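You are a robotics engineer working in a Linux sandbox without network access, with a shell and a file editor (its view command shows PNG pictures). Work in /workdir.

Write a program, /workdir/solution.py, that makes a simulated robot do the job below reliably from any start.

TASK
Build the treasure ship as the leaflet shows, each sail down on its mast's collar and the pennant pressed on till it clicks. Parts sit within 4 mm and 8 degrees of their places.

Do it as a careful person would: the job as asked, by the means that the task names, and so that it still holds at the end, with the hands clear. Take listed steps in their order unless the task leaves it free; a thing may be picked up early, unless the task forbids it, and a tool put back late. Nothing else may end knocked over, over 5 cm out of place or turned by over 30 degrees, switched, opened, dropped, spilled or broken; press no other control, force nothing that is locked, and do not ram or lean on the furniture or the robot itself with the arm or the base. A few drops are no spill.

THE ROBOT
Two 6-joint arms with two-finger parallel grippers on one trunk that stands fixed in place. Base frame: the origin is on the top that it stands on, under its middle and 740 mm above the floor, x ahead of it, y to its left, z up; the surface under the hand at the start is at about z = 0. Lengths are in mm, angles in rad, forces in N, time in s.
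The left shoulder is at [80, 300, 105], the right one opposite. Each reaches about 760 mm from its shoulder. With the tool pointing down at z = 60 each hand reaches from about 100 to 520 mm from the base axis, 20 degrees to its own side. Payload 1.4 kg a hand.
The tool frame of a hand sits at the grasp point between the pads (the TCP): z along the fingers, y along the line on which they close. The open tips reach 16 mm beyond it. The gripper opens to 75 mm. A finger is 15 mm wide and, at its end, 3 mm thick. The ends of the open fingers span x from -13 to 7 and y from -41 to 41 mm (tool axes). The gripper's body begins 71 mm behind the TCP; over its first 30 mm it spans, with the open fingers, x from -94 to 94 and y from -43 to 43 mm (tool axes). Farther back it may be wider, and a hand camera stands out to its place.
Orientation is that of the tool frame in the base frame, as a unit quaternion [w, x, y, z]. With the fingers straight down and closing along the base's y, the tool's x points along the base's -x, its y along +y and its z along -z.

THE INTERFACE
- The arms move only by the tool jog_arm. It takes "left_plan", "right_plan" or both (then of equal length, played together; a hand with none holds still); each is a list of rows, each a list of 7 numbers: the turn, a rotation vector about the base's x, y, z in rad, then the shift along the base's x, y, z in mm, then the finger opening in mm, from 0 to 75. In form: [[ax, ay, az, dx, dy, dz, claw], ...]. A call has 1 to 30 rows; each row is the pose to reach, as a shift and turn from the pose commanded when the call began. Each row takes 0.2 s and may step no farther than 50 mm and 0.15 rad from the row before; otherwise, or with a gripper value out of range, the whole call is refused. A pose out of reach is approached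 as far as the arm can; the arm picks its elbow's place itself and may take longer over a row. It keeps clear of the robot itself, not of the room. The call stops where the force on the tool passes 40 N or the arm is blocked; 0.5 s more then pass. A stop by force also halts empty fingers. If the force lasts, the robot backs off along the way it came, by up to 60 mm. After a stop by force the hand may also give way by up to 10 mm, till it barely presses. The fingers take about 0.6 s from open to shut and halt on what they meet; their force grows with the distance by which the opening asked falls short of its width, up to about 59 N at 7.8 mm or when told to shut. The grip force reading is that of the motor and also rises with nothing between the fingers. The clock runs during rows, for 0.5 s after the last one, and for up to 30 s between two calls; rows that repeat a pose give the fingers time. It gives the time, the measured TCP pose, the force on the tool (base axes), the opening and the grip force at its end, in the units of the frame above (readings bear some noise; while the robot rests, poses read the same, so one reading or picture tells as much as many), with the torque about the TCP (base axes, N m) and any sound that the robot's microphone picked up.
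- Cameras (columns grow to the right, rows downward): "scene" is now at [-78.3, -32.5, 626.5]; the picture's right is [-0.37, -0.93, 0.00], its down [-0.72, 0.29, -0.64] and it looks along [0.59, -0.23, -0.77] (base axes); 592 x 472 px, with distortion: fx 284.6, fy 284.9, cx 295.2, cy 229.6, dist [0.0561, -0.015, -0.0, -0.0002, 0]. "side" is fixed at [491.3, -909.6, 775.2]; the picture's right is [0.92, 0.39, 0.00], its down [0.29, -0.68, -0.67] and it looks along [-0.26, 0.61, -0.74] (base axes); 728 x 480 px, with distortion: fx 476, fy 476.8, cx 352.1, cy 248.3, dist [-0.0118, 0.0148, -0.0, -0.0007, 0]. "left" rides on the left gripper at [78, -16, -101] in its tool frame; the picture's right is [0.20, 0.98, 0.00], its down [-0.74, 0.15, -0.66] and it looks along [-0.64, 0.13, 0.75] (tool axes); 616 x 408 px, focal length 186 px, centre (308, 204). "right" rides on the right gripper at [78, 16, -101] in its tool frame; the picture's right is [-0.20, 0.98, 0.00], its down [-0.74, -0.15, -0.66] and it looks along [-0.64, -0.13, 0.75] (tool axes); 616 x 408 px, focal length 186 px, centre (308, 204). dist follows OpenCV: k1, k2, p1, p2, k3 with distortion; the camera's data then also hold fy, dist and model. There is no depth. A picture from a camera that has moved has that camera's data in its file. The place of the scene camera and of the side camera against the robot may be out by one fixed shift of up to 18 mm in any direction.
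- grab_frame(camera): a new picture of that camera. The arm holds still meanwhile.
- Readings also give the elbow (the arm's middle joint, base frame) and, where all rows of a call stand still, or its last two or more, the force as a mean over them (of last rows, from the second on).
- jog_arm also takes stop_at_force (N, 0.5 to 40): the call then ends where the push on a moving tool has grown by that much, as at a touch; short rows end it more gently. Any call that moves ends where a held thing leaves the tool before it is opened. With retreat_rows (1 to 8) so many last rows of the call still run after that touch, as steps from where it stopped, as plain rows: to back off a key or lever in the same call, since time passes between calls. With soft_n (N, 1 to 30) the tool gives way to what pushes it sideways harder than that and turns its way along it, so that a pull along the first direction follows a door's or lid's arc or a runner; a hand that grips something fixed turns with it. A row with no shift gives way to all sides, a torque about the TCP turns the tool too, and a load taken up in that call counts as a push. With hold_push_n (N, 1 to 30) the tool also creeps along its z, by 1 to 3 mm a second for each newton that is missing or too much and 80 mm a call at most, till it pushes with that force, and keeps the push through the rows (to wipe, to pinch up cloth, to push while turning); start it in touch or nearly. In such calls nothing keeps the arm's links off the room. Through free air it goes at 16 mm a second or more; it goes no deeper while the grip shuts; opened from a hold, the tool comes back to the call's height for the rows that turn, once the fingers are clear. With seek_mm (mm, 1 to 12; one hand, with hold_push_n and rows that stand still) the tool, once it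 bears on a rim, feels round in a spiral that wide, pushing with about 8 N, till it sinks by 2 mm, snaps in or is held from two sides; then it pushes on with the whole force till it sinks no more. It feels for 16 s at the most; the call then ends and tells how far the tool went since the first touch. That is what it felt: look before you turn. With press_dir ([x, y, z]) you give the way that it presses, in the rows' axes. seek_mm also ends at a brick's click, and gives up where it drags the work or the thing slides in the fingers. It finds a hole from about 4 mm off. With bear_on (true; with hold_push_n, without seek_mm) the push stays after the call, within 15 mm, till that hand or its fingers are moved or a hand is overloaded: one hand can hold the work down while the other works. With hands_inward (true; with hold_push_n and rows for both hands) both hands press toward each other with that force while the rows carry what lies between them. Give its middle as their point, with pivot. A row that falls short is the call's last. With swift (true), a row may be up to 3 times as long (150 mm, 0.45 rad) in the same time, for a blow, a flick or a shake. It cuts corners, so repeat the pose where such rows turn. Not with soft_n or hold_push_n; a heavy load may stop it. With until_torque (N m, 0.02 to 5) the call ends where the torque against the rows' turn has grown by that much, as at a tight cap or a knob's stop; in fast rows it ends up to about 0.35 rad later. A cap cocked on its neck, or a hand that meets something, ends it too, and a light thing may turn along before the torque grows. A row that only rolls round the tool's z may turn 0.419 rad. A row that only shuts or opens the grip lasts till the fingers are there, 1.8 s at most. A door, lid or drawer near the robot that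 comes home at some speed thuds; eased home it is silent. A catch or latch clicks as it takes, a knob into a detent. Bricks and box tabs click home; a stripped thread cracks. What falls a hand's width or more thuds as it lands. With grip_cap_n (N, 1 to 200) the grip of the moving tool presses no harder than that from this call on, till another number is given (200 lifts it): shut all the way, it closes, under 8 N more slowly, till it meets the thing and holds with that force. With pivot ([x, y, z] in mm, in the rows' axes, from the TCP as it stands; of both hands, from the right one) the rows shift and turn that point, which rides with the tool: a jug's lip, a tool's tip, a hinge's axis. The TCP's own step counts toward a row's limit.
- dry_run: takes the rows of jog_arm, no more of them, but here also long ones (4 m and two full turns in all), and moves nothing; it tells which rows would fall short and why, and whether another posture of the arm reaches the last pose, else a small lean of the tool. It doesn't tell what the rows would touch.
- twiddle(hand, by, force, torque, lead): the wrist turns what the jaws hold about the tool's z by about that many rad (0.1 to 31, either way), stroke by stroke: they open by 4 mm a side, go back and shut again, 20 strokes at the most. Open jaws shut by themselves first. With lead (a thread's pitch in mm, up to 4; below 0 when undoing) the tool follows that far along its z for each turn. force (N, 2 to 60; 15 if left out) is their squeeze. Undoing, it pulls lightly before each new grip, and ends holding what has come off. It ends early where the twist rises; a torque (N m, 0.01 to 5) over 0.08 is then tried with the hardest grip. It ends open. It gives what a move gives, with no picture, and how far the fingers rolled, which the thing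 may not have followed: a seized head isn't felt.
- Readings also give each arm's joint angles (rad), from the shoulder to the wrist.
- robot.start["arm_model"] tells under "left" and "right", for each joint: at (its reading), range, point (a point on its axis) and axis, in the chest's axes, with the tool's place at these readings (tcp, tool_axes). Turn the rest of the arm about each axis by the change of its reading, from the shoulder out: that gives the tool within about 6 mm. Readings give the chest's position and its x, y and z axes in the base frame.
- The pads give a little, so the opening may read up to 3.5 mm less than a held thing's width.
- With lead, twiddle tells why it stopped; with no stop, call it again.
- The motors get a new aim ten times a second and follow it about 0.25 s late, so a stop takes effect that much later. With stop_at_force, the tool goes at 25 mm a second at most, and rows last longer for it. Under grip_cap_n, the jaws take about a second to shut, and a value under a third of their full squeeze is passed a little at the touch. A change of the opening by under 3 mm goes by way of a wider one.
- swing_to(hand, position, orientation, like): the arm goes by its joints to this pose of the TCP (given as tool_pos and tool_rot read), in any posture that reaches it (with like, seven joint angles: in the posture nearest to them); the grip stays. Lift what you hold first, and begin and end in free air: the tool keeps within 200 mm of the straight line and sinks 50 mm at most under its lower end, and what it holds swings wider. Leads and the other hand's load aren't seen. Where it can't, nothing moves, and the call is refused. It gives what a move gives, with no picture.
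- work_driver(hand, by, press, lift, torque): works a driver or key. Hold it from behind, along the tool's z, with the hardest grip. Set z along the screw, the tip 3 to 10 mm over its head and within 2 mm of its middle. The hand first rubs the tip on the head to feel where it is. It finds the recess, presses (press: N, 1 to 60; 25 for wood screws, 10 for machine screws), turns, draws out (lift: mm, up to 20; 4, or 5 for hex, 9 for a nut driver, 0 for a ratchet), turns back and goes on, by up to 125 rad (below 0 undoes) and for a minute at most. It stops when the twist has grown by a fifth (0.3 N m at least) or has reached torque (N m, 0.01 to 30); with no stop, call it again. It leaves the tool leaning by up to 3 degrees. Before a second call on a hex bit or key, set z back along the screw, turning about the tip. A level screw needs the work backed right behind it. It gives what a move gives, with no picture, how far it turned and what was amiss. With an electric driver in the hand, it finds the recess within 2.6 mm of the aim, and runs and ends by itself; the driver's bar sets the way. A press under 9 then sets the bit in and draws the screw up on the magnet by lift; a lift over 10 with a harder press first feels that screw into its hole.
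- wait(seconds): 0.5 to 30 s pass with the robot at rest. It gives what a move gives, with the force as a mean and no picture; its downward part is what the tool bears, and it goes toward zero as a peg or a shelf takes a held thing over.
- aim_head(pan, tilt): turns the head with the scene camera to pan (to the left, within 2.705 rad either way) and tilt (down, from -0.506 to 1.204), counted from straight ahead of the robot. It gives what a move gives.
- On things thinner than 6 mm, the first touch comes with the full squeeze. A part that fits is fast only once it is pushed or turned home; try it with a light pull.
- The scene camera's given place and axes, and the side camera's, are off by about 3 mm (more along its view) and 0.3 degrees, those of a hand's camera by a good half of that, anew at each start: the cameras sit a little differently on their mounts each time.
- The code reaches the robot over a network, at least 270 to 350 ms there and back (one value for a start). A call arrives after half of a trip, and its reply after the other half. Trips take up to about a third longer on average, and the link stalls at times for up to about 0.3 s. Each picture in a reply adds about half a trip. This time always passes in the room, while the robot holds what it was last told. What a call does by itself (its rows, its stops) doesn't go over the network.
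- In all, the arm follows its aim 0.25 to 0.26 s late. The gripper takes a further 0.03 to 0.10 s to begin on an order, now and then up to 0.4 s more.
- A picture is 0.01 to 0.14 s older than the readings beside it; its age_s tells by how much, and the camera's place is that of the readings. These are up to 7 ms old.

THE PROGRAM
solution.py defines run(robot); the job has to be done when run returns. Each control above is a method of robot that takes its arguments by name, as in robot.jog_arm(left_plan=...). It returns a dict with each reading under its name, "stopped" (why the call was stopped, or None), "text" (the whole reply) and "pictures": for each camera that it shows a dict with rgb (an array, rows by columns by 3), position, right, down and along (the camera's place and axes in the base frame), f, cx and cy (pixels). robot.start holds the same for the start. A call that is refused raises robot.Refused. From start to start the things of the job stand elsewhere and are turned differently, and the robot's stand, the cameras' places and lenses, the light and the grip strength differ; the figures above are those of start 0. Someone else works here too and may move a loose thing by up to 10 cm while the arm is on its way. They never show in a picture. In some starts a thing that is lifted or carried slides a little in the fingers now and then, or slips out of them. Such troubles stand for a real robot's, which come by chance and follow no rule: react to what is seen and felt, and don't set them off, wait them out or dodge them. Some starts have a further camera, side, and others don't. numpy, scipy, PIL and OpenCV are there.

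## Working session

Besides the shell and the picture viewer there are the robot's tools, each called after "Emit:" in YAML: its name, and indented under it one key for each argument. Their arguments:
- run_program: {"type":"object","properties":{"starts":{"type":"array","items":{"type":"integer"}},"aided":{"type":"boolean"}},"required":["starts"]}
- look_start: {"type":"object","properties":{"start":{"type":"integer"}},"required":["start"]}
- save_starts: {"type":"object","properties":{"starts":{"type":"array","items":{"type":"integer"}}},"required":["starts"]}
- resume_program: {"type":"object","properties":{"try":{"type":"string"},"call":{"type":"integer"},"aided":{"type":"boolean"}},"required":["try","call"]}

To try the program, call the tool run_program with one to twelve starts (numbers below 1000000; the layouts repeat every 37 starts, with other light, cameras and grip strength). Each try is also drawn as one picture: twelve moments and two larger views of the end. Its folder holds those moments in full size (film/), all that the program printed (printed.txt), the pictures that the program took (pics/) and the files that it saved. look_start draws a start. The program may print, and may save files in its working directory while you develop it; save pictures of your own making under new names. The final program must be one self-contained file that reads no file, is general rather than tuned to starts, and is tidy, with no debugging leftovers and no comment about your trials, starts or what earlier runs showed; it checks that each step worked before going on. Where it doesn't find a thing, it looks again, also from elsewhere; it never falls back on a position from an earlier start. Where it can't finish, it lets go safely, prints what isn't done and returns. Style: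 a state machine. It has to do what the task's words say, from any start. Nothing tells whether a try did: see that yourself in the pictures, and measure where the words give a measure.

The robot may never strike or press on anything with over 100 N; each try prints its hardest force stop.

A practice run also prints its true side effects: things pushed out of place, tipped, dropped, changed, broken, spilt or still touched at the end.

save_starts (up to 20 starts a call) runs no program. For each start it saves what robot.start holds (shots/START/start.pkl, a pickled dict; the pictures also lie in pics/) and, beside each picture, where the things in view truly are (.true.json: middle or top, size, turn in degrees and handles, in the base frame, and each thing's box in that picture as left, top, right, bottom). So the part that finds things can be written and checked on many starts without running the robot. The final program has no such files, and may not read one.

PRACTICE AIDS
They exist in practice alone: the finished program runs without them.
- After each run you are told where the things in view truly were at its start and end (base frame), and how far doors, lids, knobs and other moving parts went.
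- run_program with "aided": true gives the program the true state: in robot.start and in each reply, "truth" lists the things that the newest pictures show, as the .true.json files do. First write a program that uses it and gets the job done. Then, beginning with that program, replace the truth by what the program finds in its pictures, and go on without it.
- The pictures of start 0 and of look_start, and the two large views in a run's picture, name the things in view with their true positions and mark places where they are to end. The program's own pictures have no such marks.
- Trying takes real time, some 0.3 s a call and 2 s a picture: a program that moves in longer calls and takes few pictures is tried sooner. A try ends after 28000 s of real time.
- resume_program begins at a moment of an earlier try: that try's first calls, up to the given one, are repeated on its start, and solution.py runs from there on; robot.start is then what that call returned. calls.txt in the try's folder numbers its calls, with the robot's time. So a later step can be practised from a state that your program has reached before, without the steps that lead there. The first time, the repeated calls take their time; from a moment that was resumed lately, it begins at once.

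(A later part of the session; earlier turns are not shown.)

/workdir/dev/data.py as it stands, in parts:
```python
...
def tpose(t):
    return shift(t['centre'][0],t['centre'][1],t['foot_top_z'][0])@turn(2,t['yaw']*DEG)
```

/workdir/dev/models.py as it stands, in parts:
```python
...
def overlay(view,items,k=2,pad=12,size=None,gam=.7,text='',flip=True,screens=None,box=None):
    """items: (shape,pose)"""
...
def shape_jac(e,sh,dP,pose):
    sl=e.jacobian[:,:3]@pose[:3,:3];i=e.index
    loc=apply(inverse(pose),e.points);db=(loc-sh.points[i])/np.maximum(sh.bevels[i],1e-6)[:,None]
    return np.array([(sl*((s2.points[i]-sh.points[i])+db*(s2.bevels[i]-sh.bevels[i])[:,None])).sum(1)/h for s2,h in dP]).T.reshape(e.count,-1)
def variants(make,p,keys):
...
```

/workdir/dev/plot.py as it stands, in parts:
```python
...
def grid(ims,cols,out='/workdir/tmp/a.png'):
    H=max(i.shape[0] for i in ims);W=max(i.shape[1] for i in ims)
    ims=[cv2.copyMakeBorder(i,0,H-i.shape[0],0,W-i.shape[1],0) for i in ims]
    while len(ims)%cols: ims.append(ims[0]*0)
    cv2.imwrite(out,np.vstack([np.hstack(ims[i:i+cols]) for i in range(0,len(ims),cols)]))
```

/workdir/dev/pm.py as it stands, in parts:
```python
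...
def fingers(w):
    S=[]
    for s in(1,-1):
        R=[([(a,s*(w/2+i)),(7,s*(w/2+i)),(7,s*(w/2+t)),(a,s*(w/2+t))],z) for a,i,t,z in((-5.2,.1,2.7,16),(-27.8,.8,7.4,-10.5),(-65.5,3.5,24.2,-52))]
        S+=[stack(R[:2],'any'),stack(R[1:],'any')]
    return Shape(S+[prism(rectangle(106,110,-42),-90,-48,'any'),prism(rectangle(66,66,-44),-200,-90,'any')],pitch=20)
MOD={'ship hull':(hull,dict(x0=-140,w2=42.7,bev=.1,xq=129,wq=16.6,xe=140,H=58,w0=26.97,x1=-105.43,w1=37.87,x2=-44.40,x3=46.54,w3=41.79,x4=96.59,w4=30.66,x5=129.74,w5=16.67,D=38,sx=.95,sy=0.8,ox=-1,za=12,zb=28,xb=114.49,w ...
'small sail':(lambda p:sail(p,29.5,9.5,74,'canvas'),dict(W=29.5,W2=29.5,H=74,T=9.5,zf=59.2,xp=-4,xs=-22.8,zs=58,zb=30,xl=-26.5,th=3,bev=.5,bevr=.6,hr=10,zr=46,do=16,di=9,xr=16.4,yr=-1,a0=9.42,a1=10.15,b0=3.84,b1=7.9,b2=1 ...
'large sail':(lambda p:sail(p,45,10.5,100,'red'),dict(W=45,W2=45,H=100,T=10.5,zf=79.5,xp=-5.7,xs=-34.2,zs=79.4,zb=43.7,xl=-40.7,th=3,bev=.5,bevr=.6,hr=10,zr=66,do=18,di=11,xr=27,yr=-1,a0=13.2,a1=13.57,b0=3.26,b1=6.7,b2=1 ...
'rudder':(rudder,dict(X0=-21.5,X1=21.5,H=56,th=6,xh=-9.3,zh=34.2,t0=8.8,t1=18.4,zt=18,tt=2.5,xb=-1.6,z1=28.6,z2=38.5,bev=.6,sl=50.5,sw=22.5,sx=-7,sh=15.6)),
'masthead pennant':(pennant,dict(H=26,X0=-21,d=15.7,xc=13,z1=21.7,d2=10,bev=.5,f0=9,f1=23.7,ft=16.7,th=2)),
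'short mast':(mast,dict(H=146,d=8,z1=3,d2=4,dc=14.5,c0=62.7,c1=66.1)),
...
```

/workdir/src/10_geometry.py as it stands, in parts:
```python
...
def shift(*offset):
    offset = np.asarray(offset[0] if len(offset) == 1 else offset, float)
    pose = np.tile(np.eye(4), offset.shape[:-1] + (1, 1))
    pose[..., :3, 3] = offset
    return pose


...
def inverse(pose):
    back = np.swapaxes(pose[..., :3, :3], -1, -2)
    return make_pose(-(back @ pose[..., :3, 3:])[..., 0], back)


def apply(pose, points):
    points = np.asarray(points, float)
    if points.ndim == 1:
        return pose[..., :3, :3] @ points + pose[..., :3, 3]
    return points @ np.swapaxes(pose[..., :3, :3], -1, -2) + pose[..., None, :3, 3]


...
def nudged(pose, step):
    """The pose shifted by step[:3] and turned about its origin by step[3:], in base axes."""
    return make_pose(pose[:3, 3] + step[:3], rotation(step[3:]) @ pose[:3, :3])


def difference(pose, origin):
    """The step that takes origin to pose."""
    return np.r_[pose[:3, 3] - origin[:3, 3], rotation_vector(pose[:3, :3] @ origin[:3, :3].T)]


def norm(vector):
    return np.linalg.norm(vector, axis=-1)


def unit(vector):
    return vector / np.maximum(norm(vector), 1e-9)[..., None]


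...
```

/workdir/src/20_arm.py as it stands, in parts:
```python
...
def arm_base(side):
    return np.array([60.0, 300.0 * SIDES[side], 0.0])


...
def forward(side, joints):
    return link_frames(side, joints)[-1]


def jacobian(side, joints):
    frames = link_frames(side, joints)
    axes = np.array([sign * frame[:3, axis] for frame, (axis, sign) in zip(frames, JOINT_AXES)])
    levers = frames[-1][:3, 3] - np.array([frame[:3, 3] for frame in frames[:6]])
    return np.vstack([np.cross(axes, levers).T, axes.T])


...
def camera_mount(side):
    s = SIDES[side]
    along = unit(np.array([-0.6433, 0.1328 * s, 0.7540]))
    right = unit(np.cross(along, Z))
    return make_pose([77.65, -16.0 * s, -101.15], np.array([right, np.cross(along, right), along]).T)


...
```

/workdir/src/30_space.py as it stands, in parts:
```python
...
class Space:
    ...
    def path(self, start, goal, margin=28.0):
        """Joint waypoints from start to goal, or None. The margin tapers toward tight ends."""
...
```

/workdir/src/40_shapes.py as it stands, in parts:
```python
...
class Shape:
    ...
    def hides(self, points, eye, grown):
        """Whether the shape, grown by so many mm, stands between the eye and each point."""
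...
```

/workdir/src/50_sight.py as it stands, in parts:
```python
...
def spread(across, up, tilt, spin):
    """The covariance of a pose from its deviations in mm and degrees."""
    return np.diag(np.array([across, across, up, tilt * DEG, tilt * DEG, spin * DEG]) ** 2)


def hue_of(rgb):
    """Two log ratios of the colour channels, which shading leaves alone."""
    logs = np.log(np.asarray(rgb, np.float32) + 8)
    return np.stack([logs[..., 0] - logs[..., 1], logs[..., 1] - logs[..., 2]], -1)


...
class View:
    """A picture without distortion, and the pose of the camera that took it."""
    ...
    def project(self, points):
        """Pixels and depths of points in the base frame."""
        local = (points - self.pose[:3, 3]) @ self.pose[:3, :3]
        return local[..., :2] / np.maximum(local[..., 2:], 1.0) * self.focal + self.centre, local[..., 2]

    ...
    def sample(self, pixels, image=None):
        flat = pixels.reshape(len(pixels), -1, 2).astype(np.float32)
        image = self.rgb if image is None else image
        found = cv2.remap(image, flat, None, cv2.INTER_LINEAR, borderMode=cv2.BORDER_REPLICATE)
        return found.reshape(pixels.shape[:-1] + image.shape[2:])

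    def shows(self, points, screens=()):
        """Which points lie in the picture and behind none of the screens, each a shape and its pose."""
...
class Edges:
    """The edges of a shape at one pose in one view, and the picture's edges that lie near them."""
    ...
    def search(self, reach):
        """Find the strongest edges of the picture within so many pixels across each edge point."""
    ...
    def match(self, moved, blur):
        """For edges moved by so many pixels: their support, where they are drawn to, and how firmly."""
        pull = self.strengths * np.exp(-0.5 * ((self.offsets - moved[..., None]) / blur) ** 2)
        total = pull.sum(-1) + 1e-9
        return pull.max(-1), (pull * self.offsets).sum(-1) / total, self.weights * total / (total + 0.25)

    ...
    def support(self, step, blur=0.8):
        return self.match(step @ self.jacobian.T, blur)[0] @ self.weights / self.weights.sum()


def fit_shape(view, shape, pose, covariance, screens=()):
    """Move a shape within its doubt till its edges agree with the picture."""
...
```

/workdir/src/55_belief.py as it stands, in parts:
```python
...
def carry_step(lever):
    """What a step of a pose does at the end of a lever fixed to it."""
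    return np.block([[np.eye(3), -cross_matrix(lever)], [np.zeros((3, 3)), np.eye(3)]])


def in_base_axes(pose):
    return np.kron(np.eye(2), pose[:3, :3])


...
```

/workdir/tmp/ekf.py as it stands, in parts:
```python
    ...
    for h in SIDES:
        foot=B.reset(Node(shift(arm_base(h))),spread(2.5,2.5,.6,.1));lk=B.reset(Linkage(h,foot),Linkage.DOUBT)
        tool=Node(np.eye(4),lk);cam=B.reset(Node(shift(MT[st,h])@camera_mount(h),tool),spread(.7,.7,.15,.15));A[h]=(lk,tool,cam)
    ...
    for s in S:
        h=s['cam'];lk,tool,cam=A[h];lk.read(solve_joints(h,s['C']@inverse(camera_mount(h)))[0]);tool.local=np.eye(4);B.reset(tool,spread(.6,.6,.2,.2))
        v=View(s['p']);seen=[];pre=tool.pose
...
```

```bash
cd /workdir; cat > tmp/bund.py <<'E'
import sys; sys.path.insert(0,'/workdir/dev')
from pm import *
O=pickle.load(open('tmp/ekf.pkl','rb'));FG={w:fingers(w) for w in(60,75)}
P={k:dict(p) for k,(m,p) in MOD.items()};P0={k:dict(p) for k,p in P.items()}
BOX='L W H W2 L2 T X0 X1'.split()
idx={};sd=[]
def add(k,s):
    if k not in idx: idx[k]=np.arange(len(sd),len(sd)+len(s));sd.extend(s)
    return idx[k]
for k in P: add(k,[.3 if n in BOX or (k=='barrel' and n=='d') else .05 if n in('sx','sy') and 'hull' in k else .5 if n.startswith('bev') else 1.5 for n in P[k]])
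add('lens',[.01,1,1,.01])
def armfeat(o):
    h=o['cam'];q=o['j'];T=forward(h,q);c=o['C'][:3,3];L=carry_step(c-T[:3,3]);J=jacobian(h,q)
    p=(T[:3,3]-arm_base(h)-[250,0,100])/300
    F=[L@J*np.array([1,.8,.8,2,2,2.5])*DEG,L@J*(J[2]/300+(0,1,1,0,0,0))*np.array([.1,.5,.6,1.5,1.5,1.5])*DEG,
       carry_step(c-arm_base(h))*[5,5,3,DEG,DEG,.1*DEG],in_base_axes(T)*[.7,.7,.7,.15*DEG,.15*DEG,.15*DEG],L[:,3:]*DEG,(L@in_base_axes(T))*[1,1,1,DEG,DEG,DEG]]+[L*[1,1,1,.5*DEG,.5*DEG,.5*DEG]*x for x in p]
    return np.hstack(F)
for o in O:
    o['A']=armfeat(o);add((o['st'],o['cam']),[1]*o['A'].shape[1]);o['v']=View(o['p'])
    o['C0']=forward(o['cam'],o['j'])@shift(o['MT'])@camera_mount(o['cam']);o['T']={(t['name'],tuple(t['centre'])):tpose(t) for t in o['truth'] if t['name'] in P}
    for nm,c in o['T']: add((o['st'],nm,c),[.35,.35,.05,.001,.001,.35*DEG] if 'mast' not in nm and 'large' not in nm and 'rudder' not in nm else [1,1,.05,DEG,DEG,.35*DEG])
sd=np.array(sd);x=np.zeros(len(sd));Wj=np.linalg.inv(spread(.6,.6,.15,.15))
for it in range(7):
    V={k:variants(MOD[k][0],P[k],list(P[k])) for k in P};H=np.diag(1/sd**2);b=-x/sd**2;back=[];blur=max(.7,1.8*.7**it);Q={k:[] for k in P}
    for o in O:
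        v=o['v'];v.pose=o['C2'];ls=x[idx['lens']];v.focal=o['p']['f']*(1+ls[0]);v.centre=np.array([307.5,203.5])+ls[1:3]
        pose={k:nudged(T,x[idx[(o['st'],)+k]]) for k,T in o['T'].items()};o['pose']=pose
        ia=idx[o['st'],o['cam']];r=difference(o['C2'],nudged(o['C0'],o['A']@x[ia]))
        Hc=Wj.copy();bc=-Wj@r;Hpc=np.zeros((len(x),6));Hpc[ia]=-o['A'].T@Wj;H[np.ix_(ia,ia)]+=o['A'].T@Wj@o['A'];b[ia]+=o['A'].T@Wj@r;o['r']=r
        for nm,c,_ in o['seen']:
            scr=[(V[k[0]][0],T) for k,T in pose.items() if k!=(nm,c)]+[(FG[round(o['last'][o['cam']+'_grip_width']/15)*15],o['tool'])]
            e=Edges(v,V[nm][0],pose[nm,c],scr)
            if e.count<8: continue
            e.search(5);_,aim,w=e.match(np.zeros(e.count),blur);w=w*e.worth/(.45*blur)**2;Q[nm].append(e.support(np.zeros(6)))
            J=np.c_[shape_jac(e,*V[nm],pose[nm,c]),e.jacobian,(e.normals*(e.pixels-v.centre)).sum(1),e.normals,e.normals[:,0]*0];ii=np.r_[idx[nm],idx[o['st'],nm,c],idx['lens']]
            Jc=-np.c_[e.jacobian[:,:3],np.cross(e.points-v.pose[:3,3],e.jacobian[:,:3])]
            H[np.ix_(ii,ii)]+=J.T*w@J;b[ii]+=J.T*w@aim;Hc+=Jc.T*w@Jc;bc+=Jc.T*w@aim;Hpc[ii]+=J.T*w@Jc
        Hi=np.linalg.inv(Hc);H-=Hpc@Hi@Hpc.T;b-=Hpc@Hi@bc;back.append((o,Hi,bc,Hpc))
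    d=np.linalg.solve(H,b)*1.3;x+=d
    for o,Hi,bc,Hpc in back: o['C2']=nudged(o['C2'],Hi@(bc-Hpc.T@d))
    for k in P:
        for n,i in zip(P[k],idx[k]):
            P[k][n]=P0[k][n]+x[i]
            if n.startswith('bev'): P[k][n]=max(.02,P[k][n])
for k in P: print(k,'%.2f'%np.median(Q[k]),','.join('%s=%.2f'%i for i in P[k].items()))
print('lens',x[idx['lens']]*[100,1,1,1],np.std([o['r'] for o in O],0)*[1,1,1,57,57,57])
for k in idx:
    if len(k)==2: print(k,np.round(x[idx[k]],1)[:30]);print('   ',np.round(x[idx[k]],1)[30:])
for o in O: del o['v']
pickle.dump((P,O),open('tmp/bund.pkl','wb'))
E
time python tmp/bund.py
```

```text
ship hull 0.75 x0=-140.20,w2=42.60,bev=1.02,xq=128.95,wq=17.21,xe=141.41,H=58.09,w0=26.89,x1=-105.01,w1=37.65,x2=-45.30,x3=44.54,w3=41.52,x4=94.10,w4=30.50,x5=129.65,w5=15.64,D=39.84,sx=0.90,sy=0.79,ox=0.91,za=15.16,zb=29.17,xb=110.75,wb=23.08,xt=133.62,wt=13.68,wt2=14.07,dp=5.84,xp=-68.54,yp=14.06,hp=7.37,sl=11.95,sw=7.69,xs=-127.68,dm=9.73,xm=-105.63,cl=30.02,cw=42.20,xc=-13.60,dM=11.46,xM=20.51,db=22.35,xbar=54.48,ybar=20.02,xf=94.49
small sail 0.69 W=29.33,W2=29.31,H=73.90,T=9.19,zf=59.30,xp=-4.38,xs=-22.60,zs=58.58,zb=30.87,xl=-26.57,th=2.78,bev=0.17,bevr=0.45,hr=9.81,zr=45.94,do=16.04,di=8.59,xr=16.46,yr=-1.20,a0=9.62,a1=10.17,b0=3.44,b1=7.42,b2=11.73,b3=16.50,b4=21.76
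large sail 0.63 W=45.03,W2=45.00,H=99.95,T=10.53,zf=79.83,xp=-5.25,xs=-34.11,zs=80.08,zb=42.10,xl=-40.78,th=2.90,bev=0.56,bevr=0.22,hr=9.85,zr=64.14,do=17.91,di=10.74,xr=26.94,yr=-0.84,a0=13.20,a1=13.62,b0=3.09,b1=6.53,b2=10.46,b3=14.80,b4=19.66
rudder 0.56 X0=-21.51,X1=21.53,H=55.62,th=5.97,xh=-9.20,zh=33.91,t0=8.81,t1=18.24,zt=16.52,tt=3.03,xb=-1.72,z1=28.31,z2=38.21,bev=0.85,sl=50.35,sw=22.44,sx=-7.06,sh=15.47
masthead pennant 0.51 H=26.14,X0=-20.69,d=15.68,xc=12.43,z1=22.45,d2=10.07,bev=0.56,f0=8.08,f1=23.43,ft=16.69,th=-0.02
short mast 0.73 H=145.82,d=7.83,z1=3.09,d2=4.54,dc=14.43,c0=62.14,c1=65.91
tall mast 0.74 H=199.36,d=9.78,z1=4.36,d2=7.24,dc=16.59,c0=79.81,c1=83.71
ship cabin 0.70 L=42.12,W=52.20,H=26.56,il=27.30,iw=37.01,ys=9.06,yl=13.00,ww=8.85,wh=7.93,wz=13.83,bev=0.31
cabin roof 0.49 L=47.88,W=55.67,H=25.97,pl=25.00,pw=35.00,z0=10.50,z1=13.66,rw=2.75,rl=28.12,bev=0.34
treasure chest 0.67 L=27.84,W=39.96,L2=27.82,W2=40.02,H=28.21,z=19.37,x1=12.11,z1=23.67,x2=7.02,z2=27.02,bev=0.25,bev2=0.73
barrel 0.57 H=29.38,d=19.79,bev=1.52,zc=14.46,dz=6.03
lens [ 0.2  -0.03  0.25  0.  ] [0.48 0.46 0.34 0.08 0.08 0.12]
('4', 'left') [-0.1  1.  -0.1  0.7 -0.   0.9  0.  -0.5 -0.1 -0.3 -0.5 -0.7  1.4 -0.4 -0.9 -0.3 -1.2 -0.  -0.2  0.  -0.4 -0.  -0.2  0.1  0.1  0.1  0.1 -0.3  0.  -0.6]
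    [ 0.1  0.1  0.3 -1.  -0.1  0.1  0.1 -0.1 -0.6 -0.1 -0.   0.7 -0.2  0.2  0.  -0.5  0.8  1.8  0.8  1.1  0.4]
('4', 'right') [-0.7  0.8  0.1  0.9 -1.2  1.6  0.  -0.4 -0.3 -0.3 -0.7  0.1  1.9 -1.3 -0.7 -0.7 -1.  -0.1 -0.6 -0.  -0.4  0.  -0.3  0.1  0.4  0.2  0.2 -0.8 -0.  -0.6]
    [ 0.   0.   0.6  0.7  0.2 -0.   0.   0.3 -0.1  0.1 -1.   0.4 -0.9 -0.1 -0.2 -0.6  0.7  0.9 -0.2  0.5  0.4]
('14', 'left') [-0.2  0.6  0.4 -0.5 -0.4  0.3  0.  -0.9 -0.6 -0.1 -0.6 -0.5 -0.4 -0.5 -0.1 -0.2 -1.  -0.  -0.4 -0.1 -0.5 -0.  -0.3  0.1  0.1 -0.   0.2 -0.5 -0.1 -0.8]
    [-0.   0.   0.2 -0.  -0.   0.3 -0.6 -0.3  0.1 -0.  -0.5  0.1 -0.4 -0.5  0.   0.1  0.2  0.7  0.1 -0.3  0.3]
('14', 'right') [-0.4  0.   0.9  0.4 -0.3 -0.3  0.  -0.3 -0.4 -0.4 -1.  -0.   1.3  0.2 -0.1 -0.3 -0.6 -0.  -0.2  0.1 -0.5  0.  -0.2 -0.1  0.4  0.1  0.3 -0.3  0.1 -0.8]
    [ 0.1  0.1 -0.2  0.8  0.1  0.1  0.   0.5 -0.5  0.3 -0.5  0.2 -0.5  0.1  0.1 -0.2  0.3  1.6 -0.1 -0.   0.5]
('20', 'left') [-0.5  0.2  0.8 -0.4 -0.9 -0.4  0.  -0.4  0.1 -0.5 -0.6 -0.5  0.1 -0.1 -0.2  0.  -0.8 -0.1 -0.4  0.  -0.5 -0.  -0.3 -0.  -0.1 -0.1  0.2 -0.5  0.  -0.7]
    [-0.1  0.1 -0.2 -0.9 -0.1 -0.3  0.5  0.2 -0.5  0.   0.  -0.3  0.1  0.2  0.2 -0.5 -0.4  0.4  0.3 -0.1  0.4]
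('20', 'right') [-0.1  0.5  0.2 -0.3 -0.1  0.6  0.  -1.1  0.4 -0.6 -0.5  0.2 -0.  -0.4 -0.8 -0.  -0.9 -0.  -0.5  0.2 -0.8 -0.  -0.4 -0.1  0.1 -0.  -0.1 -0.7  0.3 -1.1]
    [ 0.1  0.1  0.   0.1  0.3  0.   0.1  0.3 -0.2  0.3  0.2  0.3 -0.3  0.1 -0.2 -0.4  0.3  0.6  0.3 -0.   0.2]
real	1m9.690s
user	1m46.714s
sys	0m2.416s
```

```bash
cd /workdir; cat > tmp/ov.py <<'E'
import sys; sys.path.insert(0,'/workdir/dev')
from pm import *
P,O=pickle.load(open('tmp/bund.pkl','rb'));ims=[]
for nm in sys.argv[1:]:
    sh=MOD[nm][0](P[nm]);L=sorted([(norm(o['C2'][:3,3]-T[:3,3]),i,T) for i,o in enumerate(O) for k,T in o['pose'].items() if k[0]==nm and o['what'] in nm],key=lambda a:a[0])
    for d,i,T in L[:8:2]:
        v=View(O[i]['p']);v.pose=O[i]['C2'];v.rgb=O[i]['p']['rgb'].astype(np.float32);ims.append(overlay(v,[(sh,T)],size=300,pad=8,text='%.0f'%d,gam=.6))
    while len(ims)%4: ims.append(ims[0]*0)
grid(ims,4)
E
python tmp/ov.py 'ship cabin' 'cabin roof' 'masthead pennant' rudder
```

```text
(no output)
```

View /workdir/tmp/a.png

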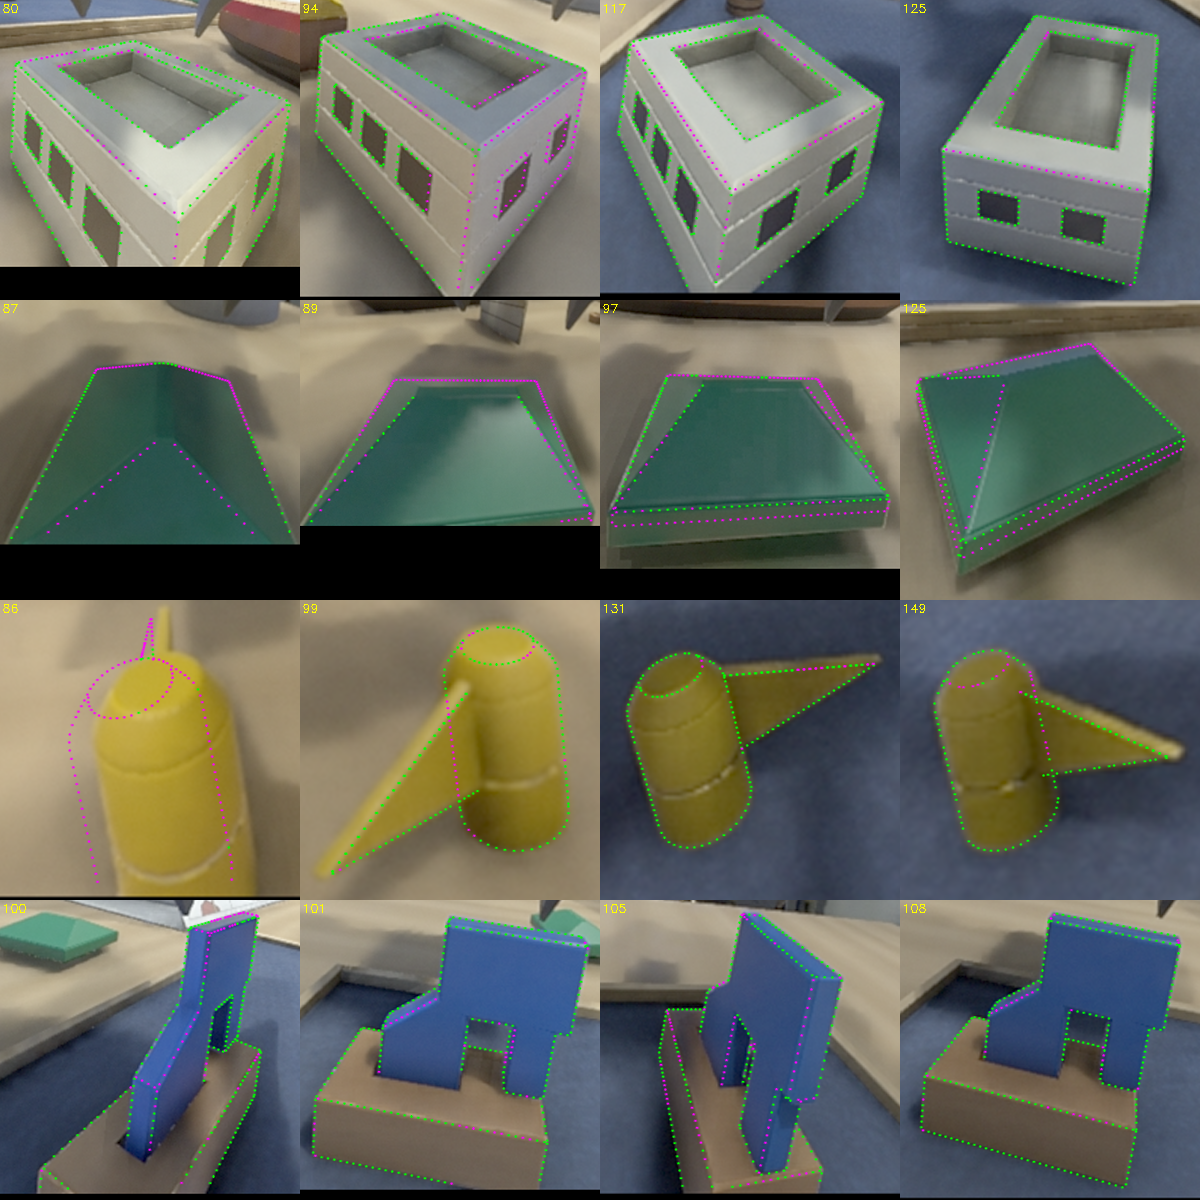

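```bash
cd /workdir; cat >> dev/pm.py <<'E'
_P=pickle.load(open('/workdir/tmp/P1.pkl','rb'))
for _k in MOD: MOD[_k][1].update(_P[_k])
MOD['cabin roof'][1].update(z0=6,z1=12,bev=.8,L=48,W=56)
MOD['masthead pennant'][1].update(th=2.5,f0=9,f1=23,X0=-21)
MOD['ship cabin'][1].update(H=28,bev=1.5,L=42,W=52)
MOD['treasure chest'][1].update(H=29,z=20)
MOD['barrel'][1].update(H=30,d=20)
E
python -c "
import pickle;P,O=pickle.load(open('tmp/bund.pkl','rb'));pickle.dump(P,open('tmp/P1.pkl','wb'))"
sed -i 's/spread(2.5,2.5,.6,.1)/spread(5,3,1,.1)/; s/spread(.6,.6,.2,.2))$/spread(.9,.9,.25,.25))/' tmp/ekf.py; sed -i "s/BOX='L W/BOX='th L W/; s/range(7)/range(9)/" tmp/bund.py; python tmp/ekf.py | tail -11; python tmp/bund.py | head -12;python tmp/ov.py 'ship cabin' 'cabin roof' 'treasure chest'
```

```text
ship hull 318 0.75
small sail 89 0.71
large sail 40 0.64
rudder 19 0.56
masthead pennant 11 0.59
short mast 44 0.74
tall mast 32 0.75
ship cabin 30 0.62
cabin roof 11 0.53
treasure chest 47 0.66
barrel 24 0.57
ship hull 0.75 x0=-140.38,w2=42.59,bev=1.01,xq=128.59,wq=17.21,xe=141.08,H=58.12,w0=26.88,x1=-105.24,w1=37.63,x2=-45.41,x3=43.90,w3=41.53,x4=94.19,w4=30.40,x5=129.28,w5=15.69,D=39.87,sx=0.88,sy=0.80,ox=-0.72,za=15.19,zb=29.19,xb=110.45,wb=22.81,xt=133.24,wt=13.67,wt2=14.07,dp=5.83,xp=-68.72,yp=14.06,hp=7.35,sl=11.94,sw=7.68,xs=-127.85,dm=9.73,xm=-105.81,cl=30.00,cw=42.15,xc=-13.82,dM=11.46,xM=20.27,db=22.34,xbar=54.23,ybar=20.01,xf=94.22
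small sail 0.70 W=29.35,W2=29.34,H=73.86,T=9.14,zf=59.29,xp=-4.29,xs=-22.48,zs=59.20,zb=30.87,xl=-26.57,th=2.77,bev=0.19,bevr=0.43,hr=9.79,zr=45.91,do=16.03,di=8.58,xr=16.47,yr=-1.23,a0=9.60,a1=10.17,b0=3.43,b1=7.42,b2=11.74,b3=16.51,b4=21.77
large sail 0.71 W=45.02,W2=44.97,H=99.90,T=10.54,zf=79.82,xp=-5.28,xs=-34.08,zs=79.98,zb=41.90,xl=-40.70,th=2.90,bev=0.56,bevr=0.12,hr=9.69,zr=62.06,do=18.03,di=10.70,xr=27.11,yr=-0.94,a0=13.18,a1=13.64,b0=3.04,b1=6.46,b2=10.38,b3=14.71,b4=19.52
rudder 0.55 X0=-21.47,X1=21.50,H=55.53,th=5.99,xh=-9.18,zh=33.86,t0=8.80,t1=18.22,zt=16.49,tt=3.04,xb=-1.73,z1=28.30,z2=38.15,bev=0.88,sl=50.28,sw=22.40,sx=-7.06,sh=15.45
masthead pennant 0.61 H=26.12,X0=-20.63,d=15.89,xc=13.31,z1=21.85,d2=9.95,bev=0.56,f0=9.18,f1=23.77,ft=17.11,th=1.94
short mast 0.74 H=145.73,d=7.81,z1=3.02,d2=4.50,dc=14.48,c0=62.14,c1=65.87
tall mast 0.74 H=199.58,d=9.78,z1=4.45,d2=7.05,dc=16.56,c0=79.90,c1=83.85
ship cabin 0.71 L=42.04,W=52.17,H=26.51,il=27.23,iw=37.04,ys=9.03,yl=12.99,ww=8.84,wh=7.91,wz=13.83,bev=0.35
cabin roof 0.49 L=47.87,W=55.88,H=26.02,pl=25.00,pw=35.00,z0=10.26,z1=13.61,rw=2.95,rl=28.30,bev=0.36
treasure chest 0.66 L=27.75,W=39.90,L2=27.78,W2=39.97,H=28.21,z=19.38,x1=12.09,z1=23.64,x2=7.02,z2=26.99,bev=0.27,bev2=0.81
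barrel 0.57 H=29.38,d=19.77,bev=1.55,zc=14.46,dz=6.02
lens [0.1  0.01 0.13 0.  ] [0.45 0.45 0.32 0.07 0.08 0.11]
```

View /workdir/tmp/a.png

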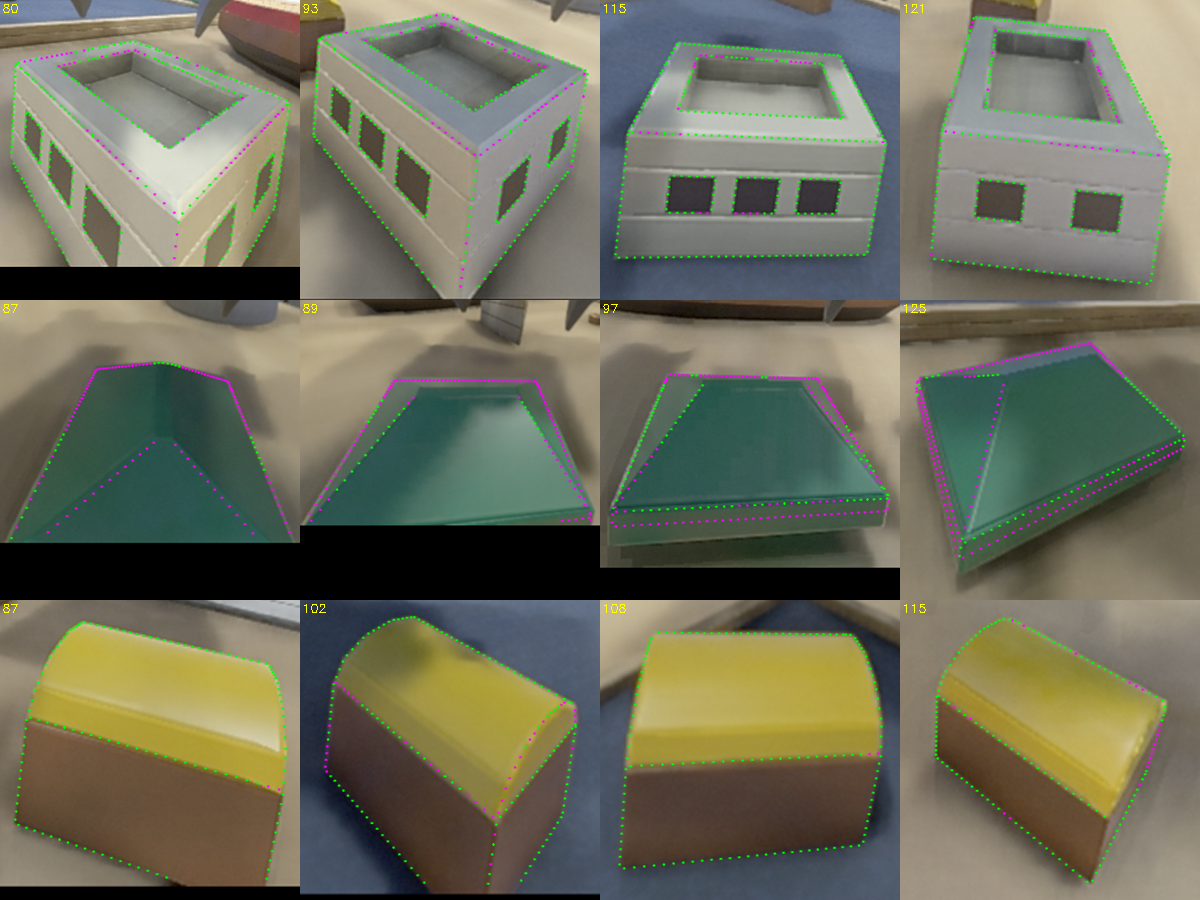

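```bash
cd /workdir; cat > tmp/ov2.py <<'E'
import sys; sys.path.insert(0,'/workdir/dev')
from pm import *
P,O=pickle.load(open('tmp/bund.pkl','rb'));ims=[]
nm='cabin roof';p=dict(P[nm],z0=6,z1=12,bev=.8,L=48,W=56)
sh=MOD[nm][0](p);L=sorted([(norm(o['C2'][:3,3]-T[:3,3]),i,T) for i,o in enumerate(O) for k,T in o['pose'].items() if k[0]==nm ],key=lambda a:a[0])
for d,i,T in L:
    v=View(O[i]['p']);v.pose=O[i]['C2']
    f=fit_shape(v,sh,T,spread(1,1,.5,.5))
    if f.count>40 and len(ims)<12: ims.append(overlay(v,[(sh,f.pose)],size=300,pad=8,text='%.0f %.2f %s'%(d,f.quality,difference(f.pose,T)[:3]),gam=.6))
grid(ims,4)
E
python tmp/ov2.py
```

```text
(no output)
```

View /workdir/tmp/a.png

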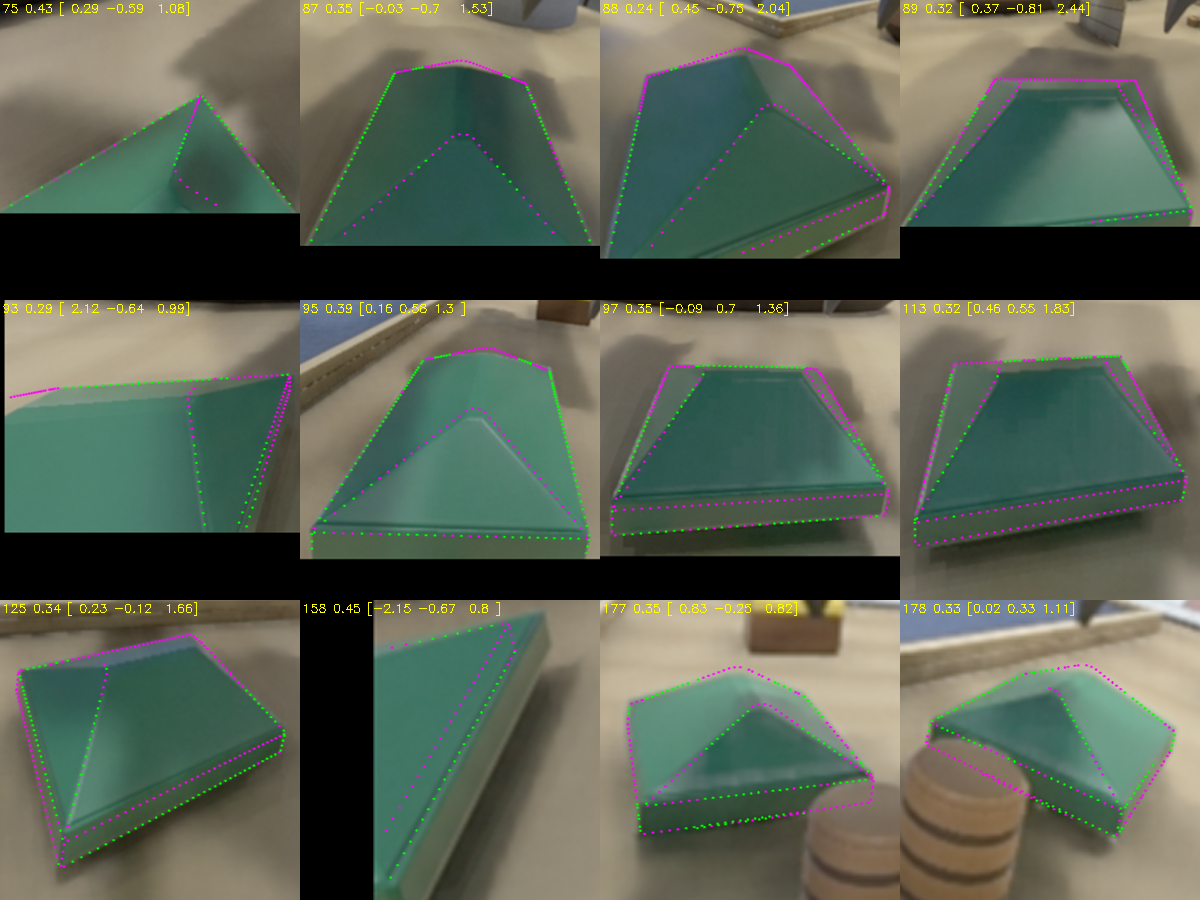

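```bash
cd /workdir; sed -i 's/z0=6,z1=12,bev=.8/z0=8,z1=14,bev=.8/; s/    if f.count>40 and/    if f.count>40: print("%.0f %.2f"%(d,f.quality),difference(f.pose,T)[:3],end=";")\n    if f.count>40 and/' tmp/ov2.py; python tmp/ov2.py; echo; cat > tmp/col.py <<'E'
import sys; sys.path.insert(0,'/workdir/dev')
from pm import *
P,O=pickle.load(open('tmp/bund.pkl','rb'));P['cabin roof'].update(z0=8,z1=14)
SH={k:MOD[k][0](P[k]) for k in P};C={};names=list(PAINTS)
def take(v,nm,T,tag,scr):
    sh=SH[nm];eye=apply(inverse(T),v.pose[:3,3]);u=unit(eye-sh.skin);ok=((u*sh.skin_normals).sum(1)>.3)&~sh.hides(sh.skin+u,eye,-.1)
    W=apply(T,sh.skin);ok&=v.shows(W,scr)
    for p in set(sh.skin_paints[ok]):
        k=ok&(sh.skin_paints==p)
        if k.sum()>2: C.setdefault((nm,names[p],tag),[]).append(np.median(v.sample(v.project(W[k])[0]),0))
F=fingers(75)
for o in O:
    v=View(o['p']);v.pose=o['C2']
    for k,T in o['pose'].items():
        if norm(T[:3,3]-v.pose[:3,3])<260: take(v,k[0],T,'hand',[(F,o['tool'])])
for i in range(37):
    s=pickle.load(open(f'shots/{i}/start.pkl','rb'));v=View(s['pictures']['scene'])
    TT=json.load(open(glob.glob(f'shots/{i}/pics/*scene.true.json')[0]))
    TT=TT if isinstance(TT,list) else TT['things']
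    t=[t for t in TT if 'hull' in t['name']]
    if not t: continue
    f=fit_shape(v,SH['ship hull'],tpose(t[0]),spread(10,10,.3,.5));v.pose[:3,3]-=f.pose[:3,3]-tpose(t[0])[:3,3]
    if i<12: print('%.2f'%f.quality,np.round(f.pose[:3,3]-tpose(t[0])[:3,3]),end=' ')
    if f.quality>.5:
        for t in TT:
            if t['name'] in SH: take(v,t['name'],tpose(t),'scene',[])
print()
for k in sorted(C): c=np.array(C[k]);h=hue_of(c);print(k,len(c),np.round(np.median(c,0)),np.median(h,0),1.48*np.median(np.abs(h-np.median(h,0)),0))
E
python tmp/col.py
```

```text
75 0.46 [ 0.89 -0.06 -0.43];87 0.45 [-0.66 -1.85 -0.47];88 0.29 [ 0.32 -0.72  0.31];89 0.35 [ 0.42 -0.8   0.47];93 0.34 [ 0.27 -0.3  -0.59];95 0.46 [ 0.39  0.51 -0.33];97 0.38 [-0.24  1.06 -0.87];113 0.34 [0.47 0.72 0.05];125 0.34 [ 0.06 -0.54  0.12];158 0.45 [-1.75 -1.29 -0.52];177 0.39 [ 0.65 -0.01 -0.49];178 0.36 [ 0.06  0.11 -0.31];194 0.45 [1.96 1.61 0.79];199 0.23 [ 0.38 -0.62  0.16];207 0.18 [-0.1  -0.32 -0.59];212 0.55 [-0.78  0.31 -1.71];212 0.59 [ 0.02 -0.06 -0.8 ];214 0.59 [-0.01 -0.02 -0.55];216 0.55 [ 0.43  0.33 -0.73];218 0.49 [-0.09  0.14 -0.01];219 0.60 [-0.03  0.09 -0.46];225 0.52 [ 0.51  0.2  -0.24];229 0.52 [0.54 0.37 0.05];232 0.43 [-0.32 -1.12  0.92];232 0.43 [ 0.56  0.12 -0.24];235 0.43 [-0.33 -0.58 -1.09];237 0.53 [-1.13  2.12  0.22];237 0.58 [0.42 0.17 0.13];237 0.54 [-1.15  2.06  0.19];240 0.31 [-0.96 -1.11 -1.11];249 0.42 [ 0.85 -0.21 -0.83];250 0.45 [-0.38  0.33 -0.62];251 0.45 [ 0.14 -0.84  1.15];255 0.44 [0.16 0.15 0.44];258 0.45 [ 0.38 -0.7   0.93];262 0.46 [ 0.74  1.25 -1.58];262 0.52 [-2.03  0.42  0.19];262 0.52 [-0.26  0.48  0.54];263 0.55 [ 0.54  0.57 -0.29];263 0.57 [ 1.04  0.94 -0.99];264 0.56 [ 0.3   0.26 -0.17];264 0.44 [ 0.71  1.18 -1.5 ];264 0.48 [-0.45  1.96 -2.07];266 0.47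 [ 0.34 -1.51  0.46];267 0.48 [ 0.33 -1.51  0.38];267 0.53 [-0.26  1.51  0.2 ];269 0.54 [-0.28  1.45  0.19];269 0.50 [ 0.09 -0.5   0.08];271 0.54 [0.62 0.33 0.09];274 0.54 [0.06 0.33 0.09];276 0.45 [-0.73 -0.82  0.88];276 0.44 [-1.29 -0.6   0.33];279 0.45 [ 0.17  1.07 -0.27];282 0.50 [ 0.54 -0.16  0.61];287 0.33 [0.37 0.01 0.48];288 0.49 [0.46 0.24 0.51];296 0.46 [-0.33  1.35  0.19];296 0.40 [ 0.25 -0.51  0.97];297 0.39 [ 0.65 -0.39 -0.63];298 0.43 [ 0.05 -0.46  0.19];298 0.26 [0.3  0.09 0.27];300 0.38 [-0.12 -0.38  0.1 ];306 0.41 [ 0.21 -0.05  0.76];306 0.47 [-0.48 -0.15 -0.14];307 0.39 [ 0.28 -0.04  0.81];307 0.51 [-0.69  0.07 -0.23];313 0.50 [-0.13 -0.69  0.06];315 0.50 [-0.12 -0.69  0.24];316 0.40 [ 0.33 -0.37 -0.18];317 0.48 [-0.89 -0.48  1.61];318 0.30 [0.36 0.31 0.51];320 0.42 [0.82 0.59 0.45];324 0.47 [-0.71 -0.79  1.14];327 0.40 [ 0.05  0.52 -0.87];329 0.45 [0.37 0.23 0.25];330 0.42 [ 0.36 -0.56  0.97];330 0.41 [ 0.63 -0.45 -0.24];330 0.49 [-0.99 -0.75  0.59];331 0.41 [ 0.67 -0.46 -0.29];331 0.43 [ 0.2  -0.24  0.79];332 0.23 [0.39 0.22 0.14];336 0.40 [-0.14  0.37 -1.41];338 0.45 [ 0.51 -0.37  0.99];339 0.51 [-0.57  0.38  0.38];339 0.39 [-0.4  -0.54  0.85];340 0.43 [ 0.57 -0.12  0.91];344 0.10 [-0.18 -0.3  -0.14];346 0.38 [-0.49  0.62  0.25];346 0.38 [-0.41  0.24 -0.02];350 0.53 [0.13 0.23 0.11];351 0.46 [0.36 0.37 0.51];351 0.56 [ 0.1  -0.05 -0.02];352 0.46 [0.3  0.46 0.81];357 0.30 [-0.1  -0.62 -1.13];358 0.49 [-0.16  0.45  0.62];366 0.47 [0.07 0.06 0.48];367 0.02 [ 0.13 -0.11 -0.16];368 0.49 [-0.16  1.47 -1.29];370 0.02 [-0.13 -0.61 -0.75];371 0.36 [ 0.28 -0.27  0.16];374 0.41 [0.34 0.23 0.63];374 0.46 [ 0.4  -0.08  0.76];378 0.48 [0.02 0.09 0.89];381 0.48 [-0.    0.18  0.97];384 0.36 [-0.05 -0.42 -0.14];386 0.48 [ 0.   -0.45 -0.74];386 0.35 [ 0.55 -0.47 -0.57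];387 0.35 [0.55 0.41 0.35];388 0.43 [ 0.22 -0.94  0.38];390 0.51 [0.33 0.23 0.61];390 0.44 [0.47 0.58 0.51];391 0.31 [0.6  0.5  0.16];391 0.46 [0.38 0.54 0.6 ];391 0.41 [ 0.31 -0.06 -0.02];398 0.43 [-0.88  0.92 -1.4 ];404 0.24 [-0.05 -0.3  -0.7 ];405 0.42 [1.4  0.86 0.82];406 0.40 [-0.57  0.27 -0.05];407 0.39 [-0.77  0.23 -0.21];412 0.06 [0.33 0.24 0.37];425 0.48 [0.72 0.08 0.67];428 0.36 [-0.94  0.45  0.5 ];436 0.38 [-0.41 -0.2  -0.36];444 0.27 [ 0.15  0.09 -0.11];445 0.55 [ 0.2  -0.28 -0.38];447 0.25 [-0.   -0.48 -0.18];454 0.52 [-0.12 -0.28  0.31];454 0.51 [-0.19 -0.19  0.24];455 0.43 [-0.14  0.11 -1.13];455 0.55 [ 0.03 -0.31 -0.02];457 0.45 [ 0.49 -0.68 -0.19];462 0.53 [ 0.08  0.39 -0.45];462 0.18 [ 0.09 -0.11 -0.12];469 0.02 [-0.02 -0.14 -0.41];474 0.43 [-0.3  -0.14 -0.51];475 0.59 [ 0.52 -0.44 -0.57];476 0.49 [-0.27 -0.16 -0.44];478 0.50 [-0.43 -0.09 -0.18];480 0.12 [-0.11 -0.05  0.2 ];483 0.50 [-0.16 -0.06 -0.47];486 0.47 [ 0.08  0.31 -0.32];486 0.49 [ 0.16  0.62 -0.04];488 0.10 [-0.35  0.34  1.14];491 0.49 [-0.42 -0.06 -0.3 ];491 0.47 [-0.38  0.11  0.08];492 0.01 [-0.29  0.4   0.12];493 0.01 [-0.04  0.05 -0.02];494 0.51 [ 0.27 -0.11  0.3 ];495 0.18 [-0.44 -0.13 -0.78];497 0.17 [-0.63  0.15 -0.65];500 0.19 [0.65 0.22 0.81];500 0.19 [-0.3  -0.43 -1.08];502 0.45 [ 0.03 -0.57 -0.9 ];506 0.53 [ 0.03 -0.25  0.11];507 0.53 [-0.22 -0.31 -0.04];508 0.15 [-0.53 -0.19 -0.97];512 0.44 [ 0.01 -0.37 -0.42];517 0.34 [0.1  0.69 0.61];519 0.04 [0.25 0.17 0.66];528 0.16 [-0.01  0.24  0.44];530 0.15 [ 0.12 -0.04  0.23];533 0.04 [ 0.51 -0.   -0.1 ];535 0.56 [ 0.05  0.13 -0.28];536 0.55 [-0.12 -0.27  0.49];537 0.56 [ 0.22 -0.09 -0.18];537 0.51 [-0.27  0.17 -0.11];538 0.53 [-0.26  0.21 -0.31];542 0.29 [0.71 1.29 1.2 ];542 0.03 [0.17 0.11 0.68];542 0.51 [ 0.38 -0.56 -0.42];544 0.46 [-0.12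  0.17 -0.87];544 0.55 [-0.29 -0.05 -0.69];544 0.56 [ 0.03 -0.31 -0.48];544 0.02 [ 0.28 -0.2   0.21];549 0.36 [-0.49  0.03 -1.06];550 0.55 [-0.5   0.05 -0.43];559 0.41 [ 0.   -0.35 -0.57];565 0.61 [ 0.34 -0.18  0.06];567 0.58 [ 0.07 -0.19 -0.21];568 0.56 [-0.24 -0.11 -0.49];569 0.58 [ 0.41 -0.13  0.05];570 0.61 [-0.13 -0.5  -0.89];573 0.46 [0.99 0.86 0.75];580 0.65 [ 0.28 -0.63 -0.73];580 0.59 [ 0.31 -0.61 -0.82];581 0.02 [0.45 0.08 0.68];602 0.53 [-0.14  0.05 -0.22];608 0.01 [ 0.09 -0.25 -0.26];617 0.61 [ 0.37 -0.28 -0.23];635 0.30 [-0.08 -0.34 -0.66];636 0.02 [-0.13 -0.02 -0.61];637 0.54 [ 0.08 -0.11 -0.46];648 0.20 [-0.22  0.48  2.22];657 0.41 [ 1.1  -0.1   0.94];658 0.28 [-0.27  0.11  0.09];721 0.55 [-0.01 -0.24 -0.25];746 0.02 [ 0.19 -0.17 -0.3 ];771 0.50 [ 0.71 -0.42 -0.56];
0.69 [ 1.  1. 10.] 0.82 [ 9. -3. -1.] 0.72 [13.  0.  2.] 0.74 [ 2. -5.  9.] 0.78 [-4. -0.  9.] 0.73 [ 4. -1.  6.] 0.74 [-1. -3. -1.] 0.71 [ 8. -1.  8.] 0.78 [ 3. -3.  7.] 0.69 [-10.   1.   6.] 0.68 [ 9. -7.  6.] 0.69 [-9.  5. 12.] 
('barrel', 'wood', 'hand') 46 [75. 56. 40.] [0.23 0.33] [0.05 0.09]
('barrel', 'wood', 'scene') 74 [84. 68. 45.] [0.23 0.37] [0.06 0.11]
('cabin roof', 'green', 'hand') 40 [37. 88. 65.] [-0.69  0.26] [0.11 0.03]
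('cabin roof', 'green', 'scene') 37 [40. 80. 56.] [-0.63  0.32] [0.13 0.07]
('large sail', 'red', 'hand') 33 [66. 22. 17.] [0.92 0.2 ] [0.05 0.04]
('large sail', 'red', 'scene') 37 [64. 22. 16.] [0.87 0.23] [0.05 0.07]
('large sail', 'wood', 'hand') 28 [57. 39. 26.] [0.35 0.28] [0.05 0.11]
('large sail', 'wood', 'scene') 37 [63. 41. 30.] [0.39 0.27] [0.06 0.08]
('masthead pennant', 'yellow', 'hand') 18 [79. 62. 16.] [0.19 1.07] [0.02 0.14]
('masthead pennant', 'yellow', 'scene') 37 [95. 79. 32.] [0.17 0.81] [0.09 0.23]
('rudder', 'blue', 'hand') 25 [21. 43. 86.] [-0.52 -0.65] [0.09 0.06]
('rudder', 'blue', 'scene') 37 [22. 35. 61.] [-0.33 -0.45] [0.11 0.11]
('rudder', 'wood', 'hand') 25 [64. 52. 36.] [0.23 0.24] [0.04 0.09]
('rudder', 'wood', 'scene') 37 [52. 42. 36.] [0.18 0.11] [0.06 0.07]
('ship cabin', 'white', 'hand') 80 [124. 121. 101.] [0.02 0.13] [0.04 0.05]
('ship cabin', 'white', 'scene') 37 [139. 138. 112.] [0.01 0.17] [0.05 0.07]
('ship hull', 'any', 'hand') 12 [17. 13.  7.] [0.18 0.27] [0.03 0.07]
('ship hull', 'brown', 'hand') 62 [67. 44. 27.] [0.36 0.37] [0.06 0.07]
('ship hull', 'brown', 'scene') 23 [63. 40. 22.] [0.4  0.44] [0.05 0.05]
('ship hull', 'deck', 'hand') 168 [144. 121.  82.] [0.17 0.33] [0.03 0.03]
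('ship hull', 'deck', 'scene') 37 [161. 135.  91.] [0.17 0.4 ] [0.04 0.04]
('ship hull', 'red', 'hand') 144 [119.  38.  34.] [0.96 0.07] [0.15 0.09]
('ship hull', 'red', 'scene') 37 [118.  42.  31.] [0.92 0.22] [0.13 0.11]
('short mast', 'dark', 'hand') 25 [37. 28. 21.] [0.22 0.19] [0.05 0.07]
('short mast', 'dark', 'scene') 73 [54. 41. 26.] [0.24 0.37] [0.06 0.09]
('short mast', 'wood', 'hand') 30 [73. 50. 30.] [0.35 0.43] [0.04 0.07]
('short mast', 'wood', 'scene') 73 [83. 61. 36.] [0.27 0.43] [0.06 0.07]
('small sail', 'canvas', 'hand') 119 [98. 86. 67.] [0.09 0.25] [0.05 0.09]
('small sail', 'canvas', 'scene') 74 [92. 82. 59.] [0.11 0.29] [0.06 0.09]
('small sail', 'wood', 'hand') 106 [74. 54. 32.] [0.28 0.4 ] [0.07 0.11]
('small sail', 'wood', 'scene') 70 [81. 65. 44.] [0.2  0.36] [0.06 0.09]
('tall mast', 'dark', 'hand') 14 [37. 25. 18.] [0.22 0.26] [0.07 0.14]
('tall mast', 'dark', 'scene') 37 [67. 51. 36.] [0.22 0.34] [0.05 0.08]
('tall mast', 'wood', 'hand') 16 [58. 36. 22.] [0.36 0.4 ] [0.06 0.07]
('tall mast', 'wood', 'scene') 37 [88. 62. 36.] [0.3  0.44] [0.05 0.06]
('treasure chest', 'brown', 'hand') 51 [49. 32. 18.] [0.35 0.43] [0.04 0.07]
('treasure chest', 'brown', 'scene') 32 [53. 34. 20.] [0.25 0.42] [0.12 0.48]
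('treasure chest', 'yellow', 'hand') 89 [165. 139.  38.] [0.14 1.16] [0.03 0.14]
('treasure chest', 'yellow', 'scene') 37 [153. 128.  37.] [0.14 1.12] [0.04 0.21]
```

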